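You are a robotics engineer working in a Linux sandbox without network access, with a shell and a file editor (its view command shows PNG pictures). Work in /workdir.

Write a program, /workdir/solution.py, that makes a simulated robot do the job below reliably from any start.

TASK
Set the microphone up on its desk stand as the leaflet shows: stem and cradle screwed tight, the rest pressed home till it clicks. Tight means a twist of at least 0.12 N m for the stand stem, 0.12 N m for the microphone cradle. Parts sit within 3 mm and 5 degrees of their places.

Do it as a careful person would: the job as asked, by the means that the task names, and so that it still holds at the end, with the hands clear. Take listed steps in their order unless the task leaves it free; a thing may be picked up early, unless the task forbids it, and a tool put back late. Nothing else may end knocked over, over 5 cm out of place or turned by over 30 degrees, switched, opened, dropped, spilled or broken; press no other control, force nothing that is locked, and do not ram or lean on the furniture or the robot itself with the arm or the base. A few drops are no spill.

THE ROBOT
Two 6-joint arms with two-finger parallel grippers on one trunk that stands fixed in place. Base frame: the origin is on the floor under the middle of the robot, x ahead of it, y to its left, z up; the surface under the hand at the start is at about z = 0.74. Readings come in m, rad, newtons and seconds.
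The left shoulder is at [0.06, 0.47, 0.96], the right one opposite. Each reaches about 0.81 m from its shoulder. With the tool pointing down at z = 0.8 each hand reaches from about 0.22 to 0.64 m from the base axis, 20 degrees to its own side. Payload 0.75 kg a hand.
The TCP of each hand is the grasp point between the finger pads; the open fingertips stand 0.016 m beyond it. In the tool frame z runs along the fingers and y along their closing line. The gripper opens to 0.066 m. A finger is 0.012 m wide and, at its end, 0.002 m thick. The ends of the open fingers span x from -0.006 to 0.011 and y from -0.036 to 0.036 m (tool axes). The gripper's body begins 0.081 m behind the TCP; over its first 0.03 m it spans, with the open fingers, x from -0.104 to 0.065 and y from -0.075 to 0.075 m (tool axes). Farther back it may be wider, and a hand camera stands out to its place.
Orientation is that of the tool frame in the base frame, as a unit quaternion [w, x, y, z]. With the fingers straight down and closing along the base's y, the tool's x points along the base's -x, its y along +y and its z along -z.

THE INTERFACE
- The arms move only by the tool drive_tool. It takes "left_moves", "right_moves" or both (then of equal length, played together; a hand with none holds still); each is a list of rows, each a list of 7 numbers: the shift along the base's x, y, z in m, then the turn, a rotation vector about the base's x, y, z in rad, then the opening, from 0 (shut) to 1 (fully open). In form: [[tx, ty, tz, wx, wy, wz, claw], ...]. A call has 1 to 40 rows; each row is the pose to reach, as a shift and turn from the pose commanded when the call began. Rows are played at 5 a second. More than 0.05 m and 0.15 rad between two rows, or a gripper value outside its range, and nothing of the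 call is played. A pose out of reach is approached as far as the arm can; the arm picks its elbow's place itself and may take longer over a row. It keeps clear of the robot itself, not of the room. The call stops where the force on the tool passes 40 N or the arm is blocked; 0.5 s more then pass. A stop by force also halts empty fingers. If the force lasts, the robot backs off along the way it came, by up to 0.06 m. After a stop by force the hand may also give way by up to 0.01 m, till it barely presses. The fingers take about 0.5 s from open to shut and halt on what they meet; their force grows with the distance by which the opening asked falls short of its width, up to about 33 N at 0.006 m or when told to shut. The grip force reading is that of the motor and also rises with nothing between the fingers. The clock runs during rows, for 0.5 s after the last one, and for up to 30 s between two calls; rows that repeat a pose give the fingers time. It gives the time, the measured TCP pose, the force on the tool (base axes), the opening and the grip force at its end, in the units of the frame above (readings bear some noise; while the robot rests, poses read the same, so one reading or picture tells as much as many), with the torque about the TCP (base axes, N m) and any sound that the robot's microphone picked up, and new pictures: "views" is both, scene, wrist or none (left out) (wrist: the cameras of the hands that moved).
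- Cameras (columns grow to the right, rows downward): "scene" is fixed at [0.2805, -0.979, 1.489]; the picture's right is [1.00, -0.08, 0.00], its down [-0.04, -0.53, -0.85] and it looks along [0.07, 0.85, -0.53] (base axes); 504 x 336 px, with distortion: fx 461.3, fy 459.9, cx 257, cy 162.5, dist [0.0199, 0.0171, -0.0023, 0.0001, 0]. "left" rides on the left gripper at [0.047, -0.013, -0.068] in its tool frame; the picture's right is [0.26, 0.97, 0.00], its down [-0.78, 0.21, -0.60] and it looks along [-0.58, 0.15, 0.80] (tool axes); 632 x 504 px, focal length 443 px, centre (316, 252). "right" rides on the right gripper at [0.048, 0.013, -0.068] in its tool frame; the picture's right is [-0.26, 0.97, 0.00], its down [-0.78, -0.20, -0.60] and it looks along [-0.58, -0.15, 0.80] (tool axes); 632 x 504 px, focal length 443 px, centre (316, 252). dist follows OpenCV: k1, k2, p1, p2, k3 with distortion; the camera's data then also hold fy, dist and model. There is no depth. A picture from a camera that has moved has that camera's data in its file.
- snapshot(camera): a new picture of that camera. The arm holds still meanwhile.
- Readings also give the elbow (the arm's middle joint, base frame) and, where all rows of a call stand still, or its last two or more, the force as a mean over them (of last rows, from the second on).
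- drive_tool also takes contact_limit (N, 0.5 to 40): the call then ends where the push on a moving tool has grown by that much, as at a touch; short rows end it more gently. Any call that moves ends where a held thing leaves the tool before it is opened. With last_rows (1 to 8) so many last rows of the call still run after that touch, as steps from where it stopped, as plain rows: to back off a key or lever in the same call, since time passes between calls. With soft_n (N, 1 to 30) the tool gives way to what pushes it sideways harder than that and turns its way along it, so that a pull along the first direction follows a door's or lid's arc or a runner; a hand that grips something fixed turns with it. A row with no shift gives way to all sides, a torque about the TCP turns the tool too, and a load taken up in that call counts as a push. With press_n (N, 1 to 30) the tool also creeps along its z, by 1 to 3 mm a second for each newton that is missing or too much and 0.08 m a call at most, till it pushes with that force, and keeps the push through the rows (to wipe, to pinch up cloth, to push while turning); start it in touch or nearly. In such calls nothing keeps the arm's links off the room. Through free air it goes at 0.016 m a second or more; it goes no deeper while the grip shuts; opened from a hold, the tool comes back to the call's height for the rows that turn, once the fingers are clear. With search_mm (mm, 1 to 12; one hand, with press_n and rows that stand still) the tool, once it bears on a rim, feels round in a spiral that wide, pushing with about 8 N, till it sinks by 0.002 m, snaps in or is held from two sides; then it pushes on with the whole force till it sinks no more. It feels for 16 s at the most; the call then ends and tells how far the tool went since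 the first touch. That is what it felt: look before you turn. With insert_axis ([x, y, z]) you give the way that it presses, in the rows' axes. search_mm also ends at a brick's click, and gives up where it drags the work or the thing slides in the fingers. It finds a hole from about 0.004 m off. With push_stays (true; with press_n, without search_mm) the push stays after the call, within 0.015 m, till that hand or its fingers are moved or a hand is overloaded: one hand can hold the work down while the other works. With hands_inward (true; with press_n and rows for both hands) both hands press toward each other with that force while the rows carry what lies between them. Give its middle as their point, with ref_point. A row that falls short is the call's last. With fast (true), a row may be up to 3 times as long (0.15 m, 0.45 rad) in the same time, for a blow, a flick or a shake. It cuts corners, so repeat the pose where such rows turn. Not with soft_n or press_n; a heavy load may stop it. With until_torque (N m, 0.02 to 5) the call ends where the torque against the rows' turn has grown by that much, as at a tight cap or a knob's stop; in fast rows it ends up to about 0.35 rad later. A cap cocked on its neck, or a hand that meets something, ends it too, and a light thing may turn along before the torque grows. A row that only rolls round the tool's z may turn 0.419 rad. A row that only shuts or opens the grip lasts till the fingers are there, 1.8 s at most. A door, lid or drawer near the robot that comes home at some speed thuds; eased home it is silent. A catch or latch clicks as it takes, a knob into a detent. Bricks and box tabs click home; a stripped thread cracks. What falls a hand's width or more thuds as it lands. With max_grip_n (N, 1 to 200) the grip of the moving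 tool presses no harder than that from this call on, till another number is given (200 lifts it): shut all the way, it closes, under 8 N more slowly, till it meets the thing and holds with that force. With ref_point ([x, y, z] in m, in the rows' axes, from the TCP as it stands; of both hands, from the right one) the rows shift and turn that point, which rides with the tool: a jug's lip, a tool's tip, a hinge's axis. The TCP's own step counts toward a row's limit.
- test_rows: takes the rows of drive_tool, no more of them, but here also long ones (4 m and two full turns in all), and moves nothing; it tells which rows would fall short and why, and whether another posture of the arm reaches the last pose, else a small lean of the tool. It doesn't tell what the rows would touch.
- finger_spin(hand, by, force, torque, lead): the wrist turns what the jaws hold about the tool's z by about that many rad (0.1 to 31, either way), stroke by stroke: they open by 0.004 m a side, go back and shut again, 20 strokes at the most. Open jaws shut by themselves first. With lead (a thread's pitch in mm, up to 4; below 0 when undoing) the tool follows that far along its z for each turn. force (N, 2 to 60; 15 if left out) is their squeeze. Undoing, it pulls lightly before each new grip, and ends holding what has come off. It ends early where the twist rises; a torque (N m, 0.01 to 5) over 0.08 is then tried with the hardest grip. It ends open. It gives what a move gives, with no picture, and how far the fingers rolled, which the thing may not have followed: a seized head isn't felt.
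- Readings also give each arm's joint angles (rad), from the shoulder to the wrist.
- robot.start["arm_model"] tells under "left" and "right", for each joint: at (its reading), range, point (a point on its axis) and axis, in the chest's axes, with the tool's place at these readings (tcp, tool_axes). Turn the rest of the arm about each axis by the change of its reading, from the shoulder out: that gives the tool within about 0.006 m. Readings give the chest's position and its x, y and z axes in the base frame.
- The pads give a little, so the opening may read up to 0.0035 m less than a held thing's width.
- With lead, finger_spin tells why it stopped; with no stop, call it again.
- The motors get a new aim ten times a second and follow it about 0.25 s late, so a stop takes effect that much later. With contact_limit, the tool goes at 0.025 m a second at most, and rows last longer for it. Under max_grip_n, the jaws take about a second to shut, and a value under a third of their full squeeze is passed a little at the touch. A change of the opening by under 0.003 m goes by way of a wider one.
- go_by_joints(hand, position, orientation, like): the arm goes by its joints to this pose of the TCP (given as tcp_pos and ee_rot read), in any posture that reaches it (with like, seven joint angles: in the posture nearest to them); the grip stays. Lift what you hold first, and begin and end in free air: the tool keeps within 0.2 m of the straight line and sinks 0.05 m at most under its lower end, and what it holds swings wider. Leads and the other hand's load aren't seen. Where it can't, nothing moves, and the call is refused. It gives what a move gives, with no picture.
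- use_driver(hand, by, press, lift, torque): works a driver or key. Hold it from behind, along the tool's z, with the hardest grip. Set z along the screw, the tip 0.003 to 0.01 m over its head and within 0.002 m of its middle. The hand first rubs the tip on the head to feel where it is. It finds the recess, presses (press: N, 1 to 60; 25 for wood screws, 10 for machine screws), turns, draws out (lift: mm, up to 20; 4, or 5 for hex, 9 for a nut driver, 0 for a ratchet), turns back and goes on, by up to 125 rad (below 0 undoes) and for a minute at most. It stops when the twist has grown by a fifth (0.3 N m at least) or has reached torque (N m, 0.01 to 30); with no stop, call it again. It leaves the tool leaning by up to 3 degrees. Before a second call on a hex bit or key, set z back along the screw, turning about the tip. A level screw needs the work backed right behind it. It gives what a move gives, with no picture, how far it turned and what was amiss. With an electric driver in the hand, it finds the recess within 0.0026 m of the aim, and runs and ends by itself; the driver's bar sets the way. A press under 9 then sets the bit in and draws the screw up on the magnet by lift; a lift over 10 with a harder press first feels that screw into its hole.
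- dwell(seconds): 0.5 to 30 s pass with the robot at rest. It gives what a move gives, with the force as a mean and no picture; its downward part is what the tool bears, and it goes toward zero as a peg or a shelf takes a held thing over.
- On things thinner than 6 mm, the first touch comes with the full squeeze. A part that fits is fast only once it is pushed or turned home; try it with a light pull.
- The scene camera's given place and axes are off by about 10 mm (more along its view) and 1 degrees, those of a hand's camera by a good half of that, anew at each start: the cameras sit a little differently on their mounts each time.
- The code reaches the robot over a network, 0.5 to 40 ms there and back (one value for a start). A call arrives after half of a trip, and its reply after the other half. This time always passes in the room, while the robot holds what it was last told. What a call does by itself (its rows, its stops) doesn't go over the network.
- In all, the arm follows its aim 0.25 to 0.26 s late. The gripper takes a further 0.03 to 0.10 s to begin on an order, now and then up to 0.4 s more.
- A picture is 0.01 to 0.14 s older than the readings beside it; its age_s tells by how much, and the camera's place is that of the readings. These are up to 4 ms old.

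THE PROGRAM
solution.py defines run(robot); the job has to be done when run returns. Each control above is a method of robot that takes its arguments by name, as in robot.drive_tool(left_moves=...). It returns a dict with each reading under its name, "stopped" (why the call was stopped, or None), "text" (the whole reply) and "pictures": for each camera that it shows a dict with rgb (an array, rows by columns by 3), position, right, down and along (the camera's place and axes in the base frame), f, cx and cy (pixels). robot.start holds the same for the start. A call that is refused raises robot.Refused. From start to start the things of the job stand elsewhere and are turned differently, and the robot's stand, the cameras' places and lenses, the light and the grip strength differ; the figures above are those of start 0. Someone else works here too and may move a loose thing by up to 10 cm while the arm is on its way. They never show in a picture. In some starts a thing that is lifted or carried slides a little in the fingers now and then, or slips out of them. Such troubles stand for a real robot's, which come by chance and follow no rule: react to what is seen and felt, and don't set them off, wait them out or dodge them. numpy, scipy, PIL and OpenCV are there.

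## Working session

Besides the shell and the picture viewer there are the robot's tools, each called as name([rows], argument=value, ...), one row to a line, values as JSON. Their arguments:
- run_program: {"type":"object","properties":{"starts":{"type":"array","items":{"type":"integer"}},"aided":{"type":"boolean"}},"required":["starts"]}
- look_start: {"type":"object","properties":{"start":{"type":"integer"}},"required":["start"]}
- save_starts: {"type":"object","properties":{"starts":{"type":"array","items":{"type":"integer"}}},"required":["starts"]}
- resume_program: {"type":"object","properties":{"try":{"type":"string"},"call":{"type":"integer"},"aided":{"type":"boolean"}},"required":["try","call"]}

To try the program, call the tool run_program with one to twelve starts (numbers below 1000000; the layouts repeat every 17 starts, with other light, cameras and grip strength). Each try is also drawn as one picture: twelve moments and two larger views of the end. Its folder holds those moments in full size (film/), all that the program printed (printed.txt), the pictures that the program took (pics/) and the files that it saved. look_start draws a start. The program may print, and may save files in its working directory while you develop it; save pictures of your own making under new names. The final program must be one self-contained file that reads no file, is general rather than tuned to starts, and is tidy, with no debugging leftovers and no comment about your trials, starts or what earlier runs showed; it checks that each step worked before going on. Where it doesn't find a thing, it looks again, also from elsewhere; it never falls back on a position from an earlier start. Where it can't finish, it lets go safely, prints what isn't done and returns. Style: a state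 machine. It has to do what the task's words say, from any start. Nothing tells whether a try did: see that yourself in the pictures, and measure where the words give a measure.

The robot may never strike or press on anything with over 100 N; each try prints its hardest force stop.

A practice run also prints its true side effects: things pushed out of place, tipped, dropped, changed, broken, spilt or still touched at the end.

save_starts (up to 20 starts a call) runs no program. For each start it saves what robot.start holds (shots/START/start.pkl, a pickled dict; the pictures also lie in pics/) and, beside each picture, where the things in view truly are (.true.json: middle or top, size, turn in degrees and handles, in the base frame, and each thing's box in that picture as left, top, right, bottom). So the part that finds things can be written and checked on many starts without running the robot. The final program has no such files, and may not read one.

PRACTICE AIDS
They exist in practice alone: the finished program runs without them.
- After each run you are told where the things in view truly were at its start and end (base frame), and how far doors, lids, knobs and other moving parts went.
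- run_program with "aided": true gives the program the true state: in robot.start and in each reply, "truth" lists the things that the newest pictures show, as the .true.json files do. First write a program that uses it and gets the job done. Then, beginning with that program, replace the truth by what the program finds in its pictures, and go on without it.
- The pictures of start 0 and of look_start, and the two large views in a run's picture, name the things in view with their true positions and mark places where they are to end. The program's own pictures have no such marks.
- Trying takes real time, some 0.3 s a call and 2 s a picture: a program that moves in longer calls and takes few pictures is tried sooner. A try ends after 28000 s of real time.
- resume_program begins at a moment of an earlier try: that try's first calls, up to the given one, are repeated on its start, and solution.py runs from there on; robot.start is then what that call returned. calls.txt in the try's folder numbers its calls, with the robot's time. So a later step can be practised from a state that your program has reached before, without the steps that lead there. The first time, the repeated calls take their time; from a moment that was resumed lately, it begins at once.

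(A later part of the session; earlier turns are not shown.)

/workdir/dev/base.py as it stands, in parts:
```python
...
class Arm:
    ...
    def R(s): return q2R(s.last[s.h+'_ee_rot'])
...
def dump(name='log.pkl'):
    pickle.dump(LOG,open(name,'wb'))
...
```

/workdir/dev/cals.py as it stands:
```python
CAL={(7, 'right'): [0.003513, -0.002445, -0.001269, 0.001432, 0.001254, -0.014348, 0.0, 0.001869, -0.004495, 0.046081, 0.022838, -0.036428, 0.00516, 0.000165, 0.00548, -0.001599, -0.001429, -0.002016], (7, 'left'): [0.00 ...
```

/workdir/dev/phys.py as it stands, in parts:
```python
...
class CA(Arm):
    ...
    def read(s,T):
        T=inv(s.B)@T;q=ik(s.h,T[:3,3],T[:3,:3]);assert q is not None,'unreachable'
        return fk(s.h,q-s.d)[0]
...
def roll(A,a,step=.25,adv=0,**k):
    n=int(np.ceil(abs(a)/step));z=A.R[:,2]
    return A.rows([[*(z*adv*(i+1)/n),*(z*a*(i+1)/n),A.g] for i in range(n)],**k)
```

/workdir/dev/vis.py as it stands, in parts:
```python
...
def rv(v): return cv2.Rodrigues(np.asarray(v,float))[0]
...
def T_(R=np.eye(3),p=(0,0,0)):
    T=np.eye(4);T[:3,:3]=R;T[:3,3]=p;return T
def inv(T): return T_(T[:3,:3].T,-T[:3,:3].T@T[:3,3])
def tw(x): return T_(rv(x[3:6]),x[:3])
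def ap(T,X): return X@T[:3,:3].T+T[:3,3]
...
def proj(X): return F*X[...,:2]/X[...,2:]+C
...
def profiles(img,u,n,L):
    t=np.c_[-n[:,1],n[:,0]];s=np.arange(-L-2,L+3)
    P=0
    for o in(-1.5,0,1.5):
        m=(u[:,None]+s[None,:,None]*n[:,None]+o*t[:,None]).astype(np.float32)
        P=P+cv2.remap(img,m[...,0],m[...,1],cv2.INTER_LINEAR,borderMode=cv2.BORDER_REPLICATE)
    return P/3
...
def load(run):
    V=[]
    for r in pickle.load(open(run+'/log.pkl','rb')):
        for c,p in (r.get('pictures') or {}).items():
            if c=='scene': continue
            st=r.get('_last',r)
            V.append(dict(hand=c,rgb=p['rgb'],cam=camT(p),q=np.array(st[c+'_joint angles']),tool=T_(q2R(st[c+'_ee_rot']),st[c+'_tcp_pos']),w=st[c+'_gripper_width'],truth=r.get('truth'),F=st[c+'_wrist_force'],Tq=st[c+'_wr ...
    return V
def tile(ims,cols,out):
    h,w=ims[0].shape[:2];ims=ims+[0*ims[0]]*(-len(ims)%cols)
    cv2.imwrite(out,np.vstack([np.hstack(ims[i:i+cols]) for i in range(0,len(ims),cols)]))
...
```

View /workdir/start0/pics/000_scene.png

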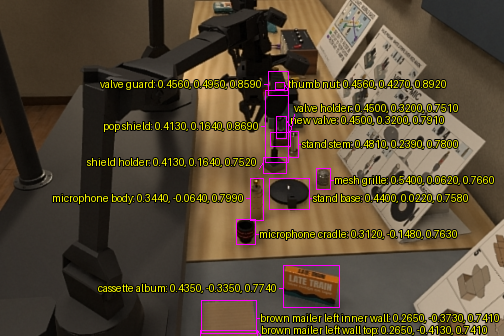

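```bash
cd /workdir; ls runs/006_start11/pics | head -80 | tr '\n' ' '; cat mont.py; cat dev/e4.py | head -60; python mont.py m1.png 3 0.7 1 shots/11/pics/*left.png shots/11/pics/*right.png shots/3/pics/*left.png shots/3/pics/*right.png shots/9/pics/*left.png shots/9/pics/*right.png
```

```text
000_left.json 000_left.png 000_right.json 000_right.png 000_scene.json 000_scene.png 004_right.json 004_right.png 006_right.json 006_right.png 009_right.json 009_right.png 011_right.json 011_right.png 013_right.json 013_right.png 016_right.json 016_right.png 018_right.json 018_right.png 020_right.json 020_right.png 023_right.json 023_right.png 025_right.json 025_right.png 027_right.json 027_right.png 030_right.json 030_right.png 032_right.json 032_right.png 034_right.json 034_right.png 037_right.json 037_right.png 039_right.json 039_right.png 041_right.json 041_right.png 044_right.json 044_right.png 046_right.json 046_right.png 048_right.json 048_right.png 051_right.json 051_right.png 053_right.json 053_right.png 055_right.json 055_right.png 058_right.json 058_right.png 060_right.json 060_right.png 063_right.json 063_right.png 065_right.json 065_right.png 067_right.json 067_right.png 070_right.json 070_right.png 072_right.json 072_right.png 075_right.json 075_right.png 077_right.json 077_right.png 084_left.json 084_left.png 086_left.json 086_left.png 089_left.json 089_left.png 091_left.json 091_left.png 093_left.json 093_left.png import sys
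from PIL import Image, ImageDraw
def mont(files,out,cols=3,scale=1.0,rot=0):
    ims=[Image.open(f).convert('RGB') for f in files]
    if rot: ims=[i.rotate(rot) for i in ims]
    w=int(max(i.width for i in ims)*scale);h=int(max(i.height for i in ims)*scale)
    rows=(len(ims)+cols-1)//cols
    W=Image.new('RGB',(w*cols,h*rows))
    for k,(i,f) in enumerate(zip(ims,files)):
        i=i.resize((int(i.width*scale),int(i.height*scale)),Image.LANCZOS)
        ImageDraw.Draw(i).text((3,3),'/'.join(f.split('/')[-3:]),fill=(0,255,0))
        W.paste(i,(w*(k%cols),h*(k//cols)))
    W.save(out)
if __name__=='__main__':
    mont(sys.argv[5:],sys.argv[1],int(sys.argv[2]),float(sys.argv[3]),int(sys.argv[4]))
def run(robot):
    T=truth(robot);b=np.array(T['stand base']['centre']);sh=np.array(T['pop shield']['centre'])
    rng=np.random.default_rng(int(robot.start['left_tcp_pos'][0]*1e4))
    arms={h:Arm(robot,h) for h in SH}
    def park(h): arms[h].go([0.22,SIDE[h]*0.42,1.12],toolR(-SIDE[h]*.3,0))
    def clear(h,p,R):
        q=ik(h,p,R)
        if q is None or q[4]<.45 or q[4]>2.05 or abs(q[3])>1.3 or abs(q[5])>2.8 or q[2]<.35: return False
        _,P,_=fk(h,q)
        pts=np.vstack([p+np.array([[0,0,0],[-.09,0,-.11],[.05,0,-.07],[0,.06,-.08],[0,-.06,-.08],[0,0,-.15],[0,0,-.05]])@R.T,P[3:5],(P[2]+P[3])/2])
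        near=np.hypot(*(pts[:,:2]-sh[:2]).T)<.12
        return pts[:,2].min()>.905 and not (near&(pts[:,2]<1.05)).any() and pts[:,0].max()<.62 and not ((pts[:,1]>b[1]+.33)&(pts[:,2]<.96)).any()
    park('left')
    for h in('right','left'):
        A=arms[h];n=0;tries=0
        hd=np.arctan2(*(b-SH[h])[1::-1])
        if h=='left': A.go([0.3,0.2,1.1],toolR(hd,0.1))
        while n<32 and tries<30000:
            tries+=1
            R=toolR(hd+rng.uniform(-.9,.9),rng.uniform(-.25,.7) if rng.random()<.7 else 0,rng.normal()*.9)
            al=R@(np.array([-0.576,0.153*SIDE[h],0.803])+rng.normal(size=3)*.1)
            p=b-rng.uniform(.22,.42)*al/np.linalg.norm(al)-R@np.array([0.0475,-0.0127*SIDE[h],-0.0685])
            w=logR(R@A.R.T)
            if all(clear(h,A.p+(p-A.p)*t,rv(w*t)@A.R) for t in np.linspace(1,.15 if n else .5,12)) and (p-A.p)@(p-A.p)<.09:
                A.rel(p-A.p,w,hold=2);A.snap();n+=1
        print(h,n)
        A.rel([0,0,max(0,1.07-A.p[2])*.7]);park(h)
    dump()
```

View /workdir/runs/025_start11/film.png

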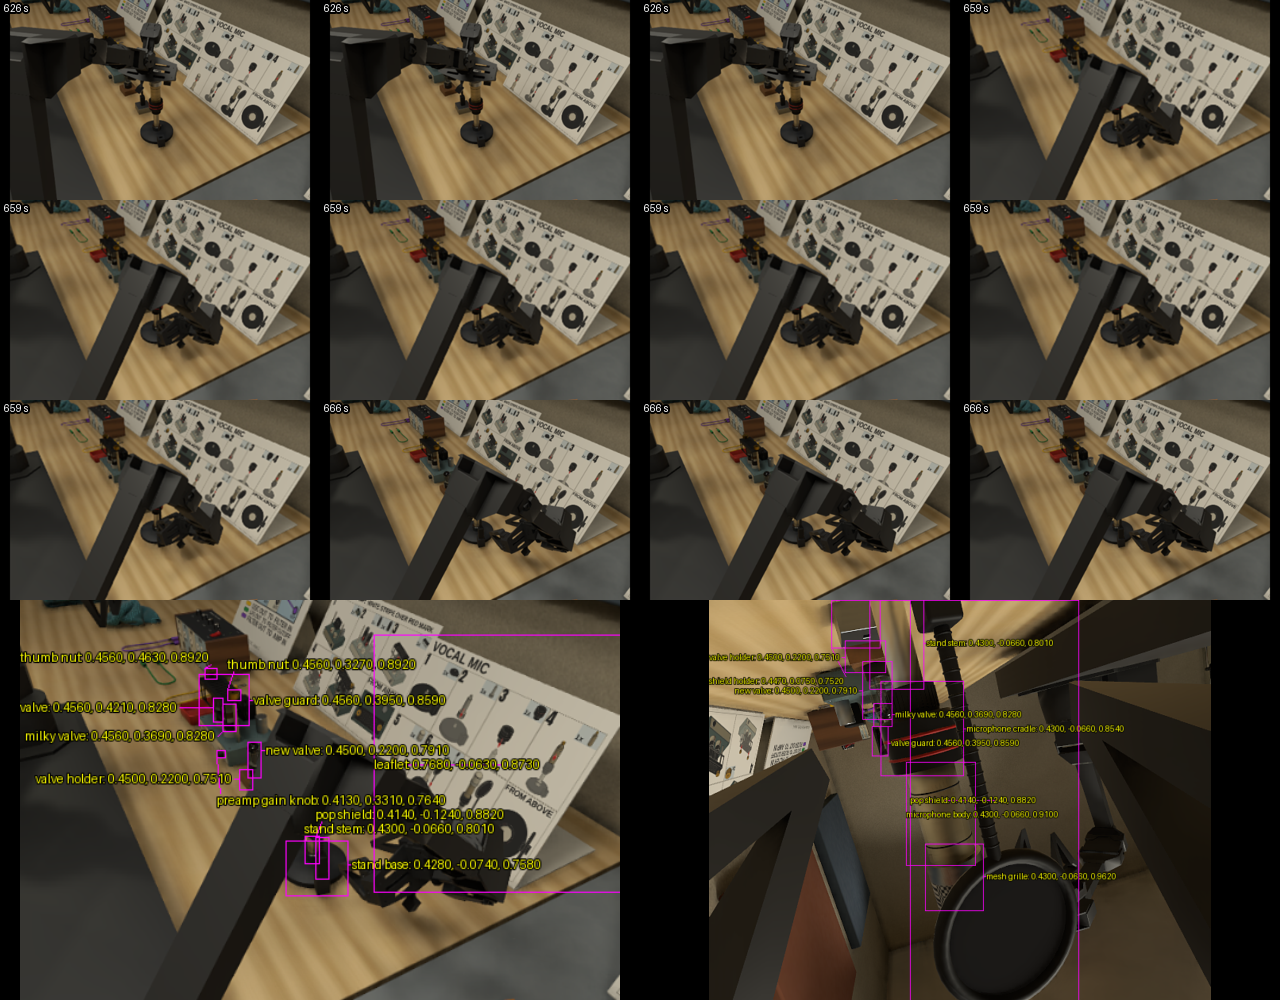

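View /workdir/m1.png

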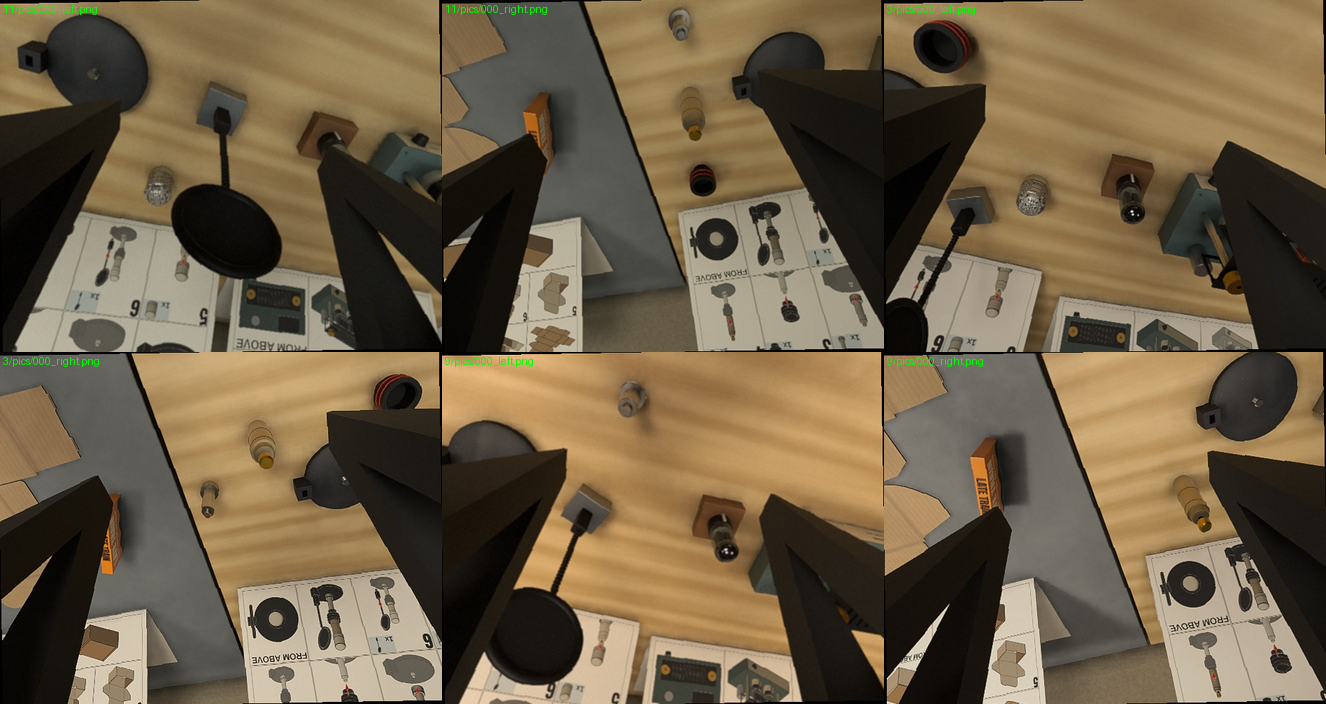

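```bash
cd /workdir; python mont.py m2.png 4 0.62 180 runs/006_start11/pics/0{04,13,27,39,51,63,84,91}_*.png runs/006_start8/pics/0{04,13,27,39}_*.png
```

```text
Traceback (most recent call last):
  File "/workdir/mont.py", line 15, in <module>
    mont(sys.argv[5:],sys.argv[1],int(sys.argv[2]),float(sys.argv[3]),int(sys.argv[4]))
    ~~~~^^^^^^^^^^^^^^^^^^^^^^^^^^^^^^^^^^^^^^^^^^^^^^^^^^^^^^^^^^^^^^^^^^^^^^^^^^^^^^^
  File "/workdir/mont.py", line 4, in mont
    ims=[Image.open(f).convert('RGB') for f in files]
         ~~~~~~~~~~^^^
FileNotFoundError: [Errno 2] No such file or directory: 'runs/006_start8/pics/013_*.png'
```

View /workdir/m2.png

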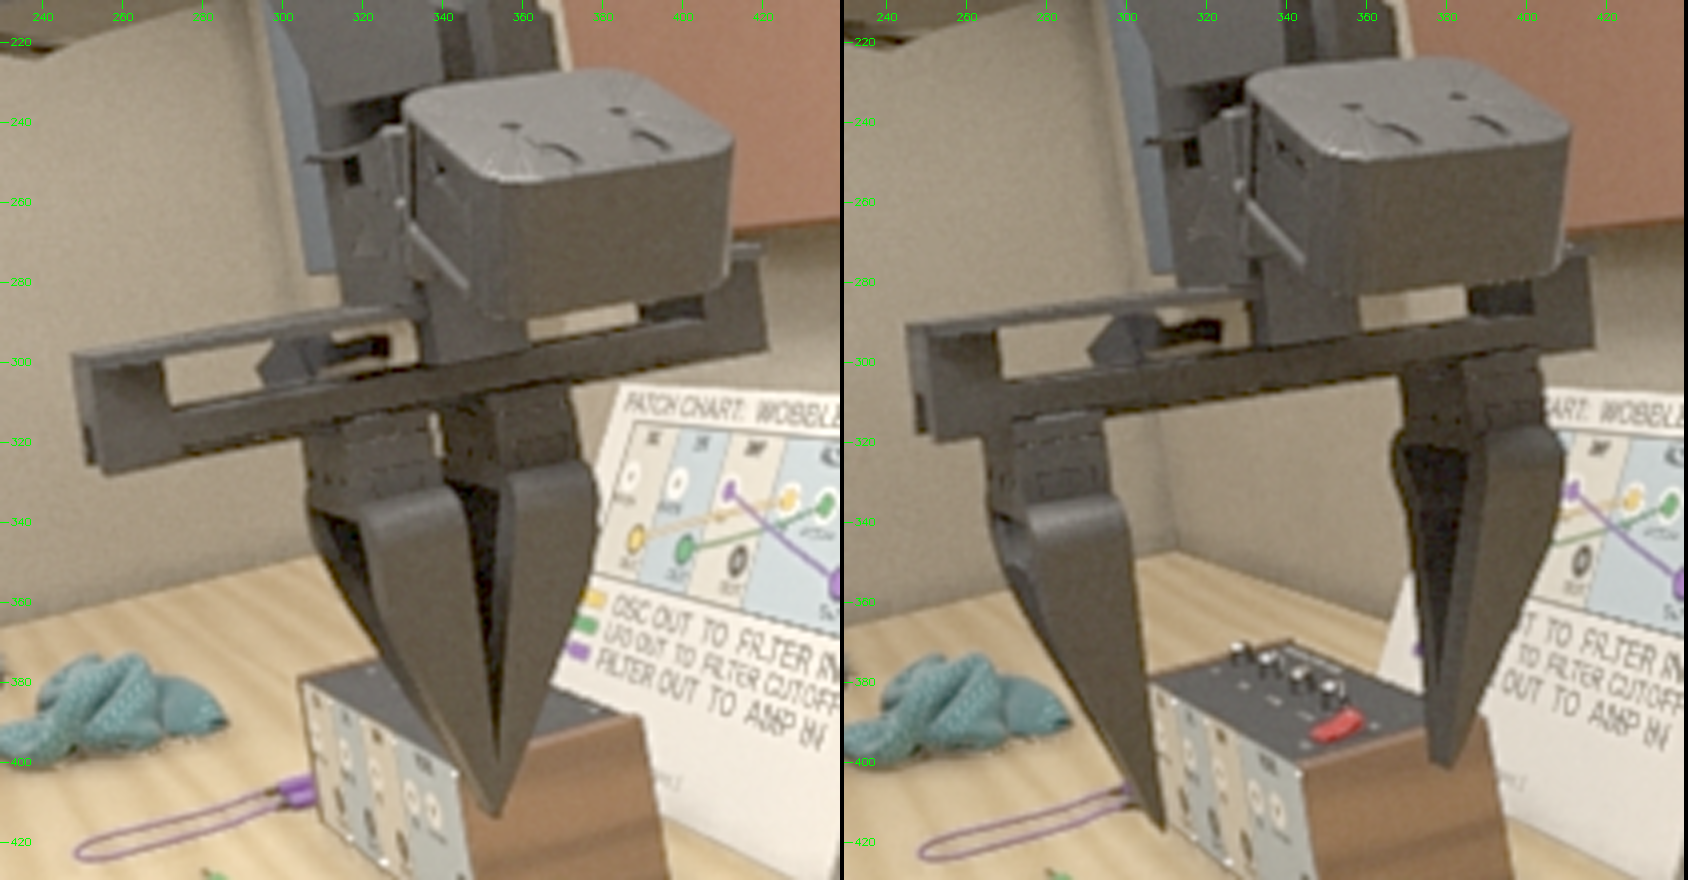

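```bash
cd /workdir; f() { ls runs/$1/pics/*_left.png runs/$1/pics/*_right.png | sed -n "$2"; }; python mont.py m2.png 4 0.62 180 $(f 006_start11 '5p;12p;40p;50p') $(f 006_start8 '5p;12p;40p;50p') $(f 006_start7 '5p;12p;40p;50p')
```

```text
(no output)
```

View /workdir/m2.png

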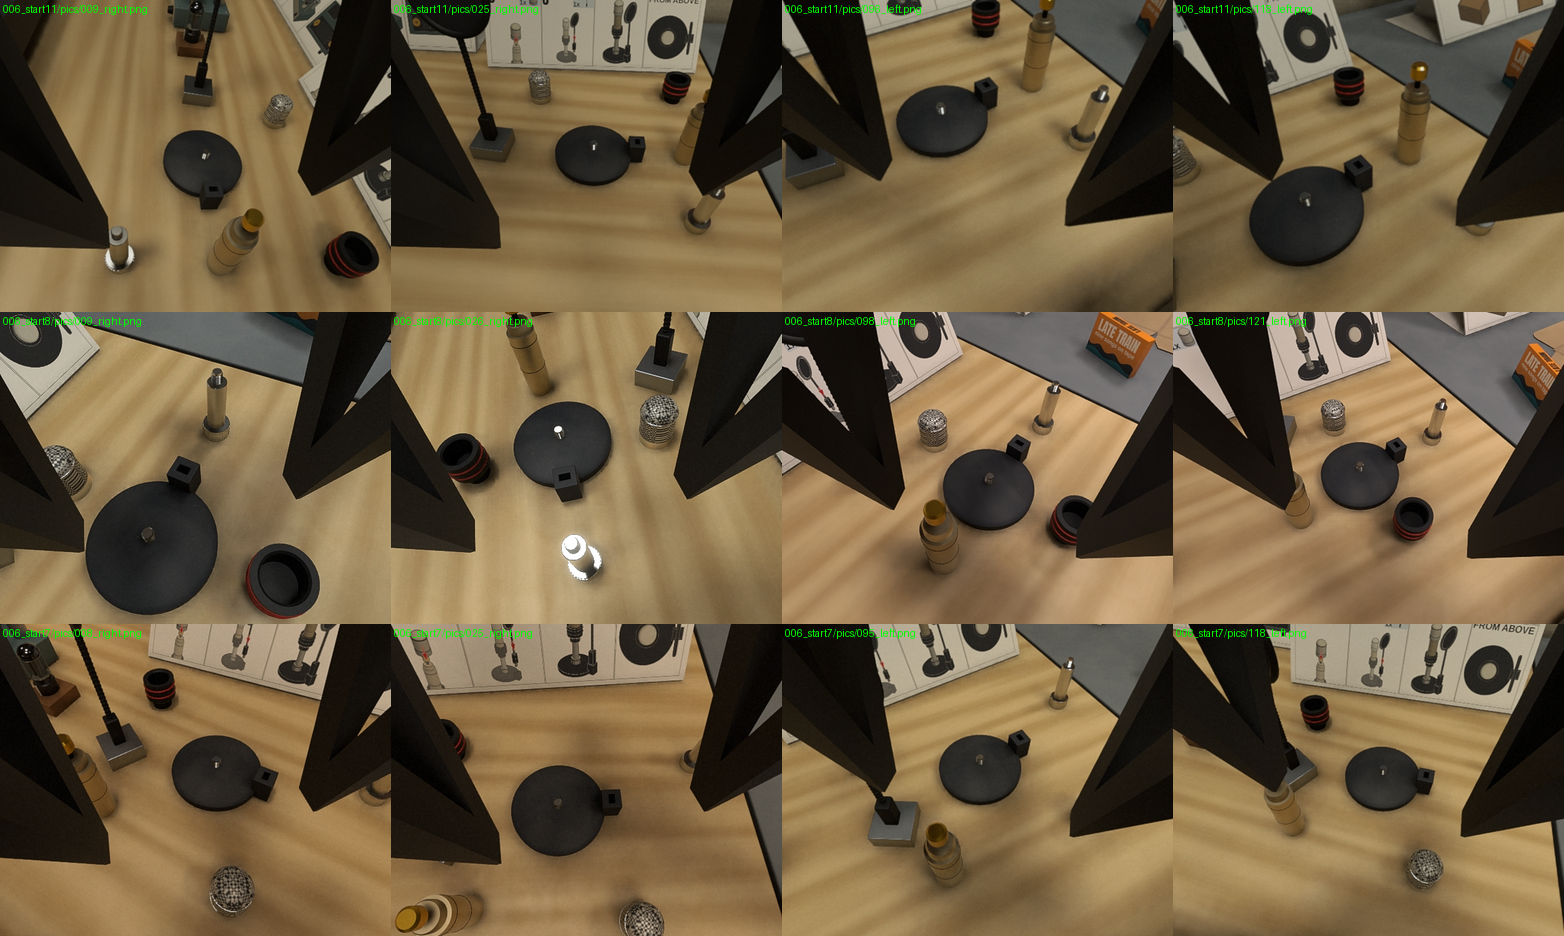

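```bash
cd /workdir/dev; export OMP_NUM_THREADS=1 OPENBLAS_NUM_THREADS=1; cat > f1.py <<'E'
from vis import *
ims=[];out={}
for s in (7,8,11,13):
    V=load('../runs/006_start%d'%s)
    for h in('left','right'):
        a=np.mean([v['rgb'].astype(np.float32) for v in V if v['hand']==h],0);out[s,h]=a
        if s in(8,13): ims.append((255*(a[...,::-1]/255)**.5).astype(np.uint8))
        print(s,h,[v['w'] for v in V if v['hand']==h][:3])
pickle.dump(out,open('fmean.pkl','wb'))
tile(ims,2,'../m1.png')
E
python f1.py; cd ..; python mont.py m2.png 4 0.6 0 runs/005_start5/pics/0{24,26,28,30,33,35,37}_right.png
```

```text
7 left [0.066, 0.066, 0.066]
7 right [0.066, 0.066, 0.066]
8 left [0.066, 0.066, 0.066]
8 right [0.066, 0.066, 0.066]
11 left [0.0659, 0.0659, 0.0659]
11 right [0.0659, 0.0659, 0.0659]
13 left [0.066, 0.066, 0.066]
13 right [0.066, 0.066, 0.066]
```

View /workdir/m1.png

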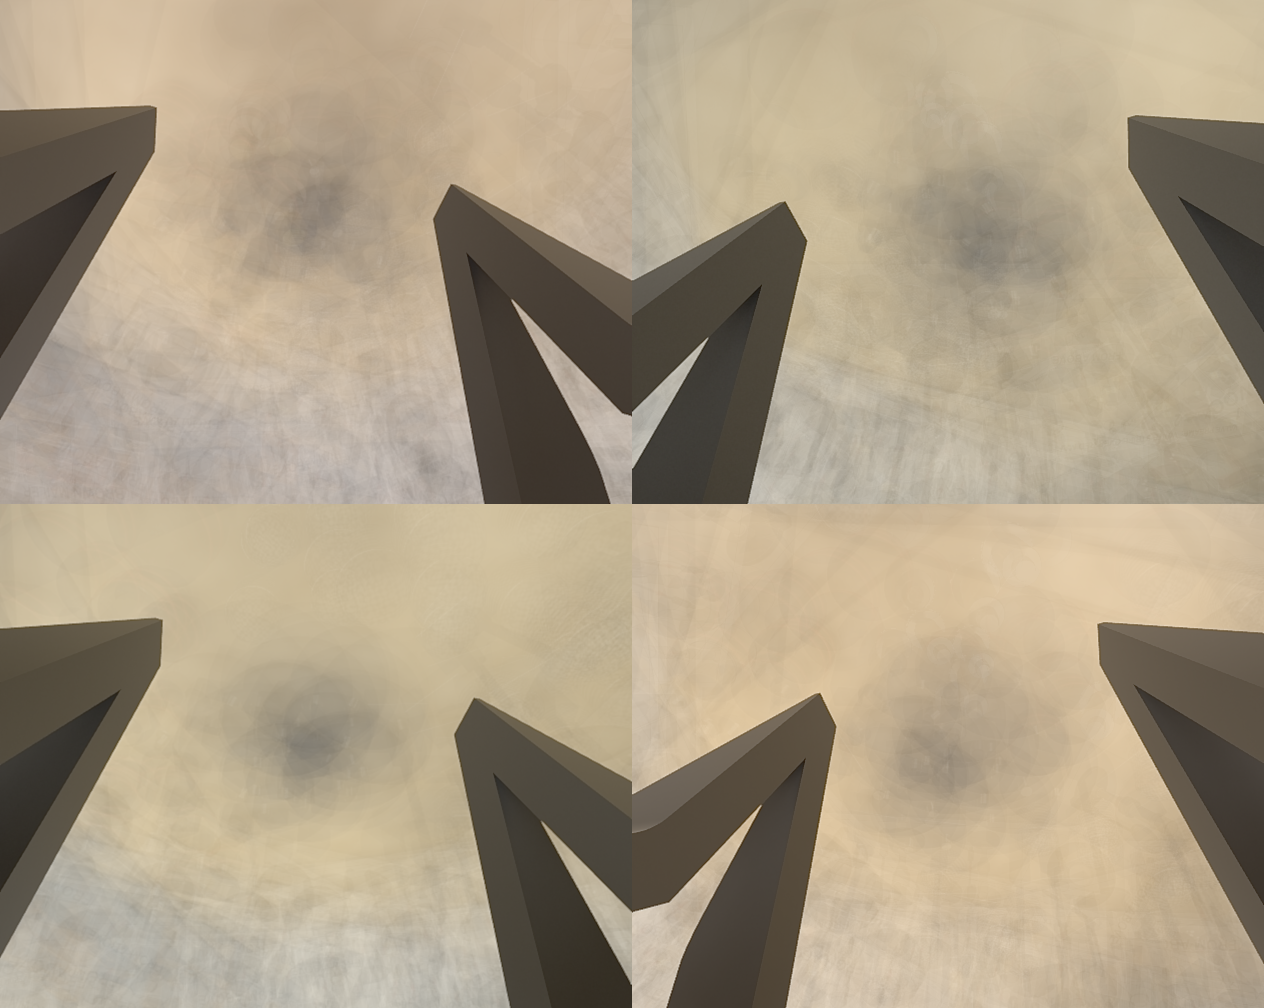

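View /workdir/m2.png

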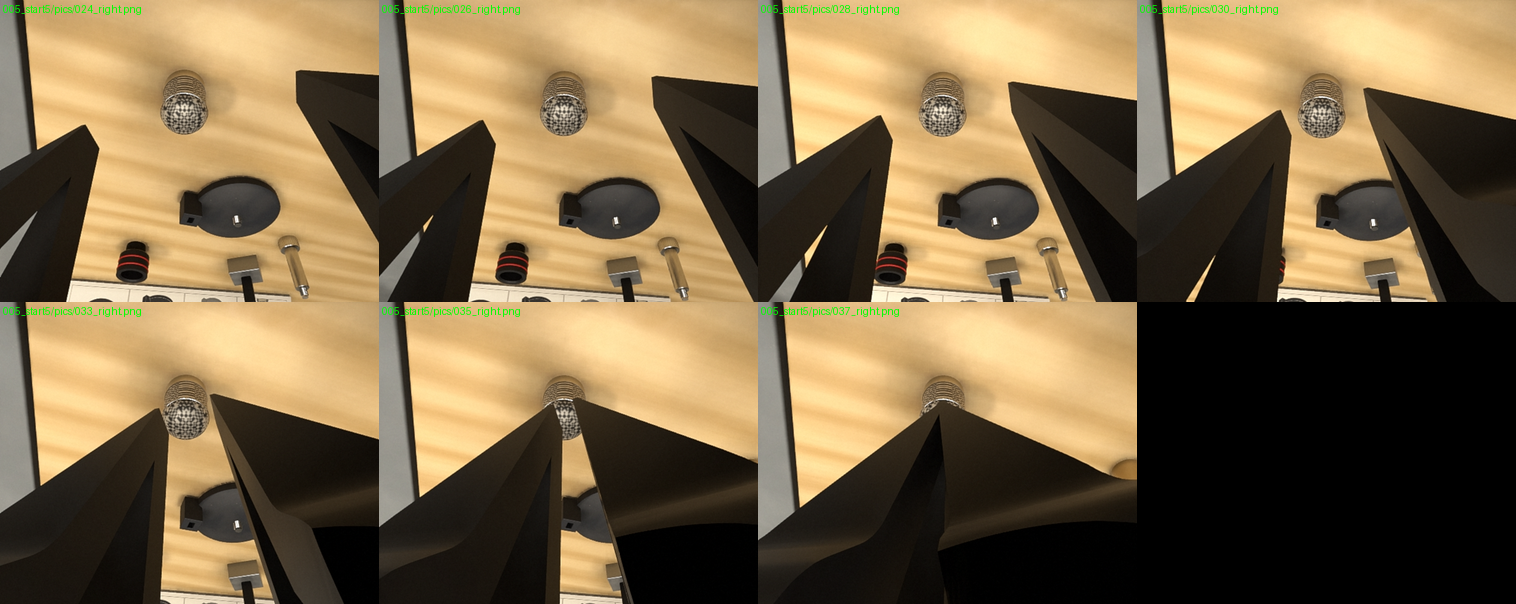

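```bash
cd /workdir/dev; export OMP_NUM_THREADS=1 OPENBLAS_NUM_THREADS=1; cat > f2.py <<'E'
from vis import *
from PIL import Image
exec(open('cals.py').read())
M={'left':T_(rv([-0.54322,-0.41862,1.265]),[.0476,-.0126,-.0679]),'right':T_(rv([-0.44829,-0.58237,1.7601]),[.0475,.0127,-.06855])}
FM=pickle.load(open('fmean.pkl','rb'));keys=list(FM)
D=[(FM[k],k[1],.066,i) for i,k in enumerate(keys)]
for n,g in zip((24,26,28,30,33,35),(1,.8,.6,.4,.25,.1)):
    D.append((np.array(Image.open('../runs/005_start5/pics/%03d_right.png'%n).convert('RGB')).astype(np.float32),'right',None,8,g))
import re
W=[float(x) for x in re.findall(r'w (0\.\d+)',open('../runs/005_start5/printed.txt').read())]
L=pickle.load(open('../runs/005_start5/log.pkl','rb'));ws=[r.get('_last',r).get('right_gripper_width') for r in L if 'right' in (r.get('pictures') or {})];print(ws)
def verts(p,w,s):
    x0,x1,y0,y1,z0,X0,X1,Y0,Y1=p*1e-3
    V=np.array([[x0,y0,z0],[x1,y0,z0],[x1,y1,z0],[x0,y1,z0],[X0,Y0,-.04],[X1,Y0,-.04],[X1,Y1,-.04],[X0,Y1,-.04]]);V[:,1]=s*(V[:,1]+w/2);return V
ED=[(0,1),(1,2),(2,3),(3,0),(0,4),(1,5),(2,6),(3,7)]
def sil(p,w,cam):
    out=[]
    for s in(-1,1):
        u=proj(ap(inv(cam),verts(p,w,s)));hull=cv2.convexHull(u.astype(np.float32),returnPoints=False).ravel();H={frozenset(e) for e in zip(hull,np.roll(hull,1))}
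        for a,b in ED:
            if frozenset((a,b)) in H:
                l=np.linalg.norm(u[a]-u[b]);n=int(l/6)+1;t=(np.arange(n)+.5)/n;P=u[a]+t[:,None]*(u[b]-u[a]);ok=(P>6).all(1)&(P<[625,497]).all(1)
                if b>3: ok&=t<.9
                nn=np.array([u[b][1]-u[a][1],u[a][0]-u[b][0]])/l;nn*=np.sign(nn@(u[a]-u.mean(0)))
                if ok.any(): out.append((s,a,b,P[ok],nn))
    return out
p=np.array([-6,6,0,2,16,-27,27,2,18.]);m=np.array([CAL[k][12:] for k in keys]+[[0]*6]);m0=m.copy()
wd={1:.066,.8:.0528,.6:.0396,.4:.0264,.25:.0165,.1:.0066}
for it,Lw in enumerate((40,30,20,12,8,5,4,3,3)):
    obs=[]
    for d in D:
        img,h,w,i=d[:4];w=w or wd[d[4]];Y=cv2.GaussianBlur(img.max(2),(0,0),.8)
        for s,a,b,P,n in sil(p,w,M[h]@tw(m[i])):
            N=np.tile(n,(len(P),1));pr=profiles(Y[...,None].repeat(3,2),P,N,Lw)[...,0];g=pr[:,3:-1]-pr[:,1:-3];j=np.clip(g.argmax(1),1,2*Lw-1);r=np.arange(len(P));A,B,Cc=g[r,j-1],g[r,j],g[r,j+1]
            dd=j-Lw+np.clip(.5*(A-Cc)/np.minimum(A-2*B+Cc,-1e-6),-.5,.5);ok=B>15
            obs.append((h,w,i,s,a,b,(P+dd[:,None]*N)[ok]))
    def f(x):
        pp=x[:9];mm=x[9:].reshape(-1,6)*1e-3;R=[]
        for h,w,i,s,a,b,P in obs:
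            u=proj(ap(inv(M[h]@tw(mm[i])),verts(pp,w,s)[[a,b]]));t=u[1]-u[0];R.append((P-u[0])@[t[1],-t[0]]/np.linalg.norm(t))
        sg=np.tile([.4,.4,.4,1.,1.,1.],(9,1));sg[8]=[8,8,8,8,8,8]
        return np.r_[np.concatenate(R)*.5,((mm-m0)*1e3/sg).ravel(),(pp-[-6,6,0,2,16,-27,27,2,18])/10]
    r=least_squares(f,np.r_[p,m.ravel()*1e3],loss='cauchy',f_scale=max(1,Lw/8),max_nfev=8);p=r.x[:9];m=r.x[9:].reshape(-1,6)*1e-3
    print(Lw,p.round(2),np.median(abs(r.fun[:-63]))*2,len(r.fun))
print((m-m0)*1e3)
ims=[]
for d in D[2:4]+D[8::2]+D[-1:]:
    img,h,w,i=d[:4];w=w or wd[d[4]];im=(255*(img[...,::-1]/255)**.5).astype(np.uint8).copy()
    for s,a,b,P,n in sil(p,w,M[h]@tw(m[i])):
        for u in P: cv2.circle(im,tuple(np.round(u).astype(int)),1,(0,255,0))
    ims.append(im)
tile(ims,3,'../m1.png')
E
python f2.py
```

```text
[0.066, 0.066, 0.066, 0.066, 0.066, 0.066, 0.066, 0.053, 0.04, 0.026, 0.016, 0.006, 0.0, 0.0, 0.0]
40 [ -3.18   7.48   1.41   3.01  16.86 -23.62  22.12   6.27  18.9 ] 1.6017483940551787 2274
30 [ -1.03   8.71  -0.26   1.72  15.01 -20.87  19.96   5.19  25.11] 0.2307711895602658 2538
20 [ -1.06   8.78  -0.27   1.48  15.03 -20.82  19.86   5.16  25.26] 0.19458813114254267 2536
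12 [ -1.1    8.75  -0.26   1.47  15.09 -20.81  19.82   5.15  25.3 ] 0.18543224092503593 2536
8 [ -1.07   8.79  -0.28   1.46  15.06 -20.76  19.83   5.13  25.3 ] 0.16335331609024667 2522
5 [ -1.07   8.79  -0.28   1.46  15.06 -20.76  19.83   5.13  25.31] 0.16559499564714736 2518
4 [ -1.06   8.8   -0.29   1.46  15.03 -20.73  19.82   5.11  25.33] 0.16035756505134768 2497
3 [ -1.07   8.79  -0.28   1.46  15.05 -20.71  19.81   5.1   25.33] 0.15738312967866255 2494
3 [ -1.07   8.79  -0.28   1.46  15.05 -20.71  19.81   5.1   25.33] 0.15915311097235024 2496
[[-0.2317  0.237  -0.0002 -0.0521  0.0703 -0.3896]
 [-0.41   -0.1659  1.0679  0.0561 -0.6594  5.3882]
 [-0.1783  0.0465 -0.7265 -0.1937  3.7508 -7.3814]
 [-0.0194 -0.4028 -0.3589  0.0283 -0.148   0.0766]
 [-0.2652  0.2554 -0.3946 -0.1203  0.0606  0.1397]
 [-0.366  -0.2944  1.0553  0.1809 -0.5468  1.8583]
 [-0.1547  0.3077  0.0852 -0.1216  0.1622 -0.0499]
 [ 0.0769 -0.1251  0.2344  0.0975 -0.0051 -0.3684]
 [-0.9334 -1.8677 11.6015  0.0594  1.9987  6.0507]]
```

View /workdir/m1.png

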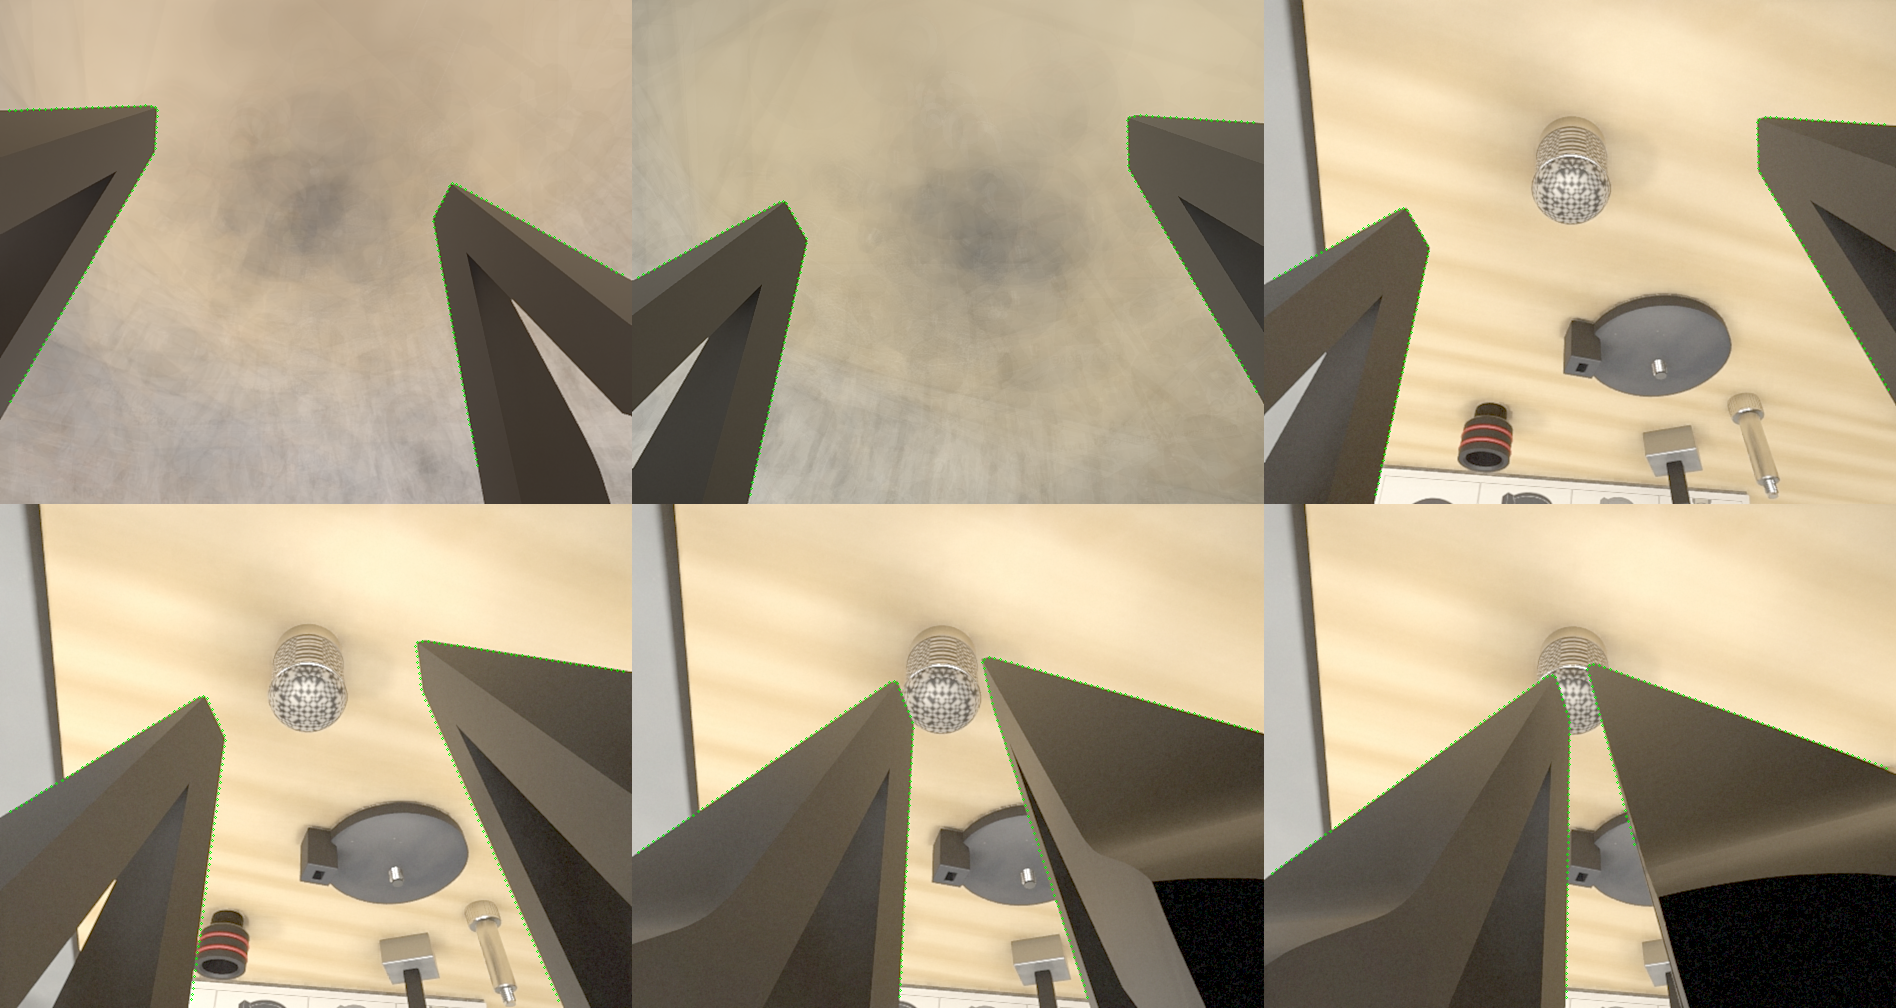

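```bash
cd /workdir/dev; export OMP_NUM_THREADS=1 OPENBLAS_NUM_THREADS=1; cat > w1.py <<'E'
from vis import *
from PIL import Image
ims=[]
for s in range(17):
  for h in('left','right'):
    rgb=np.array(Image.open(glob.glob('../shots/%d/pics/*%s.png'%(s,h))[0]).convert('RGB'))
    im=np.log(cv2.GaussianBlur(rgb.astype(np.float32),(0,0),1.2)+4)
    a=im[...,0]-im[...,2];b=im[...,1]-(im[...,0]+im[...,2])/2;Y=im.mean(2)
    ok=(a>.3)&(Y>4.2)
    H,ea,eb=np.histogram2d(a[ok],b[ok],(40,30),((.3,1.3),(-.15,.3)));H=cv2.GaussianBlur(H,(0,0),1.5);i,j=np.unravel_index(H.argmax(),H.shape);ma,mb=ea[i]+.0125,eb[j]+.0075
    near=(abs(a-ma)<.2)&(abs(b-mb)<.05)&ok;my=np.median(Y[near])
    print(s,h,'%.2f %.3f Y %.2f'%(ma,mb,my),near.mean().round(2),np.percentile(a[near]-ma,[2,98]).round(2),np.percentile(b[near]-mb,[2,98]).round(3),np.percentile(Y[near]-my,[2,98]).round(2))
    w=np.exp(-.5*(((a-ma)/.2)**2+((b-mb)/.04)**2+(np.minimum(Y-my+.3,0)/.3)**2)**2)
    if s in(0,2,6,9,12,15): ims+=[cv2.resize(rgb[...,::-1],None,fx=.4,fy=.4),cv2.resize(cv2.cvtColor((w*255).astype(np.uint8),cv2.COLOR_GRAY2BGR),None,fx=.4,fy=.4)]
tile(ims,6,'../m1.png')
E
python w1.py
```

```text
0 left 0.59 0.082 Y 4.64 0.41 [-0.11  0.1 ] [-0.012  0.026] [-0.37  0.25]
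0 right 0.69 0.082 Y 4.78 0.24 [-0.08  0.13] [-0.042  0.019] [-0.39  0.18]
1 left 0.61 0.127 Y 4.76 0.46 [-0.08  0.11] [-0.025  0.026] [-0.38  0.16]
1 right 0.66 0.112 Y 5.12 0.34 [-0.11  0.09] [-0.031  0.024] [-0.48  0.17]
2 left 0.54 0.082 Y 4.69 0.47 [-0.09  0.1 ] [-0.019  0.032] [-0.4   0.24]
2 right 0.54 0.082 Y 4.73 0.36 [-0.11  0.1 ] [-0.039  0.019] [-0.41  0.18]
3 left 0.59 0.097 Y 4.77 0.57 [-0.07  0.12] [-0.012  0.024] [-0.44  0.14]
3 right 0.59 0.097 Y 4.88 0.33 [-0.08  0.13] [-0.042  0.022] [-0.44  0.23]
4 left 0.64 0.067 Y 4.73 0.47 [-0.09  0.09] [-0.016  0.021] [-0.39  0.15]
4 right 0.54 0.097 Y 4.86 0.32 [-0.09  0.1 ] [-0.04   0.009] [-0.46  0.17]
5 left 0.64 0.082 Y 4.82 0.49 [-0.08  0.11] [-0.018  0.03 ] [-0.4   0.23]
5 right 0.61 0.097 Y 4.96 0.25 [-0.08  0.1 ] [-0.03   0.026] [-0.49  0.14]
6 left 0.64 0.097 Y 4.98 0.53 [-0.1   0.13] [-0.021  0.035] [-0.54  0.18]
6 right 0.61 0.127 Y 4.96 0.32 [-0.07  0.13] [-0.031  0.03 ] [-0.49  0.19]
7 left 0.61 0.112 Y 4.71 0.46 [-0.08  0.11] [-0.018  0.026] [-0.46  0.21]
7 right 0.69 0.097 Y 4.65 0.32 [-0.07  0.12] [-0.017  0.03 ] [-0.34  0.17]
8 left 0.56 0.067 Y 4.89 0.46 [-0.09  0.1 ] [-0.027  0.014] [-0.51  0.19]
8 right 0.51 0.097 Y 4.96 0.32 [-0.09  0.1 ] [-0.042  0.024] [-0.5  0.2]
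9 left 0.69 0.097 Y 4.90 0.56 [-0.09  0.12] [-0.02   0.025] [-0.43  0.22]
9 right 0.59 0.082 Y 4.93 0.3 [-0.19  0.13] [-0.032  0.041] [-0.51  0.17]
10 left 0.49 0.127 Y 4.86 0.42 [-0.08  0.11] [-0.026  0.015] [-0.39  0.14]
10 right 0.64 0.112 Y 5.01 0.3 [-0.09  0.09] [-0.036  0.017] [-0.43  0.14]
11 left 0.56 0.112 Y 4.73 0.42 [-0.08  0.1 ] [-0.018  0.017] [-0.38  0.15]
11 right 0.59 0.112 Y 4.70 0.27 [-0.07  0.12] [-0.04   0.022] [-0.36  0.19]
12 left 0.69 0.127 Y 4.69 0.41 [-0.12  0.1 ] [-0.023  0.025] [-0.39  0.22]
12 right 0.71 0.127 Y 4.80 0.33 [-0.09  0.11] [-0.038  0.017] [-0.34  0.17]
13 left 0.54 0.112 Y 4.87 0.47 [-0.08  0.11] [-0.023  0.022] [-0.41  0.17]
13 right 0.61 0.082 Y 5.06 0.26 [-0.1   0.12] [-0.038  0.029] [-0.51  0.17]
14 left 0.66 0.112 Y 4.85 0.43 [-0.07  0.12] [-0.021  0.028] [-0.42  0.15]
14 right 0.71 0.097 Y 5.01 0.31 [-0.09  0.12] [-0.032  0.032] [-0.48  0.19]
15 left 0.69 0.112 Y 4.85 0.52 [-0.1  0.1] [-0.028  0.015] [-0.46  0.22]
15 right 0.71 0.112 Y 4.89 0.31 [-0.08  0.11] [-0.04   0.014] [-0.39  0.17]
16 left 0.64 0.112 Y 4.76 0.52 [-0.09  0.13] [-0.019  0.033] [-0.38  0.24]
16 right 0.64 0.112 Y 4.87 0.32 [-0.07  0.12] [-0.035  0.026] [-0.39  0.18]
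```

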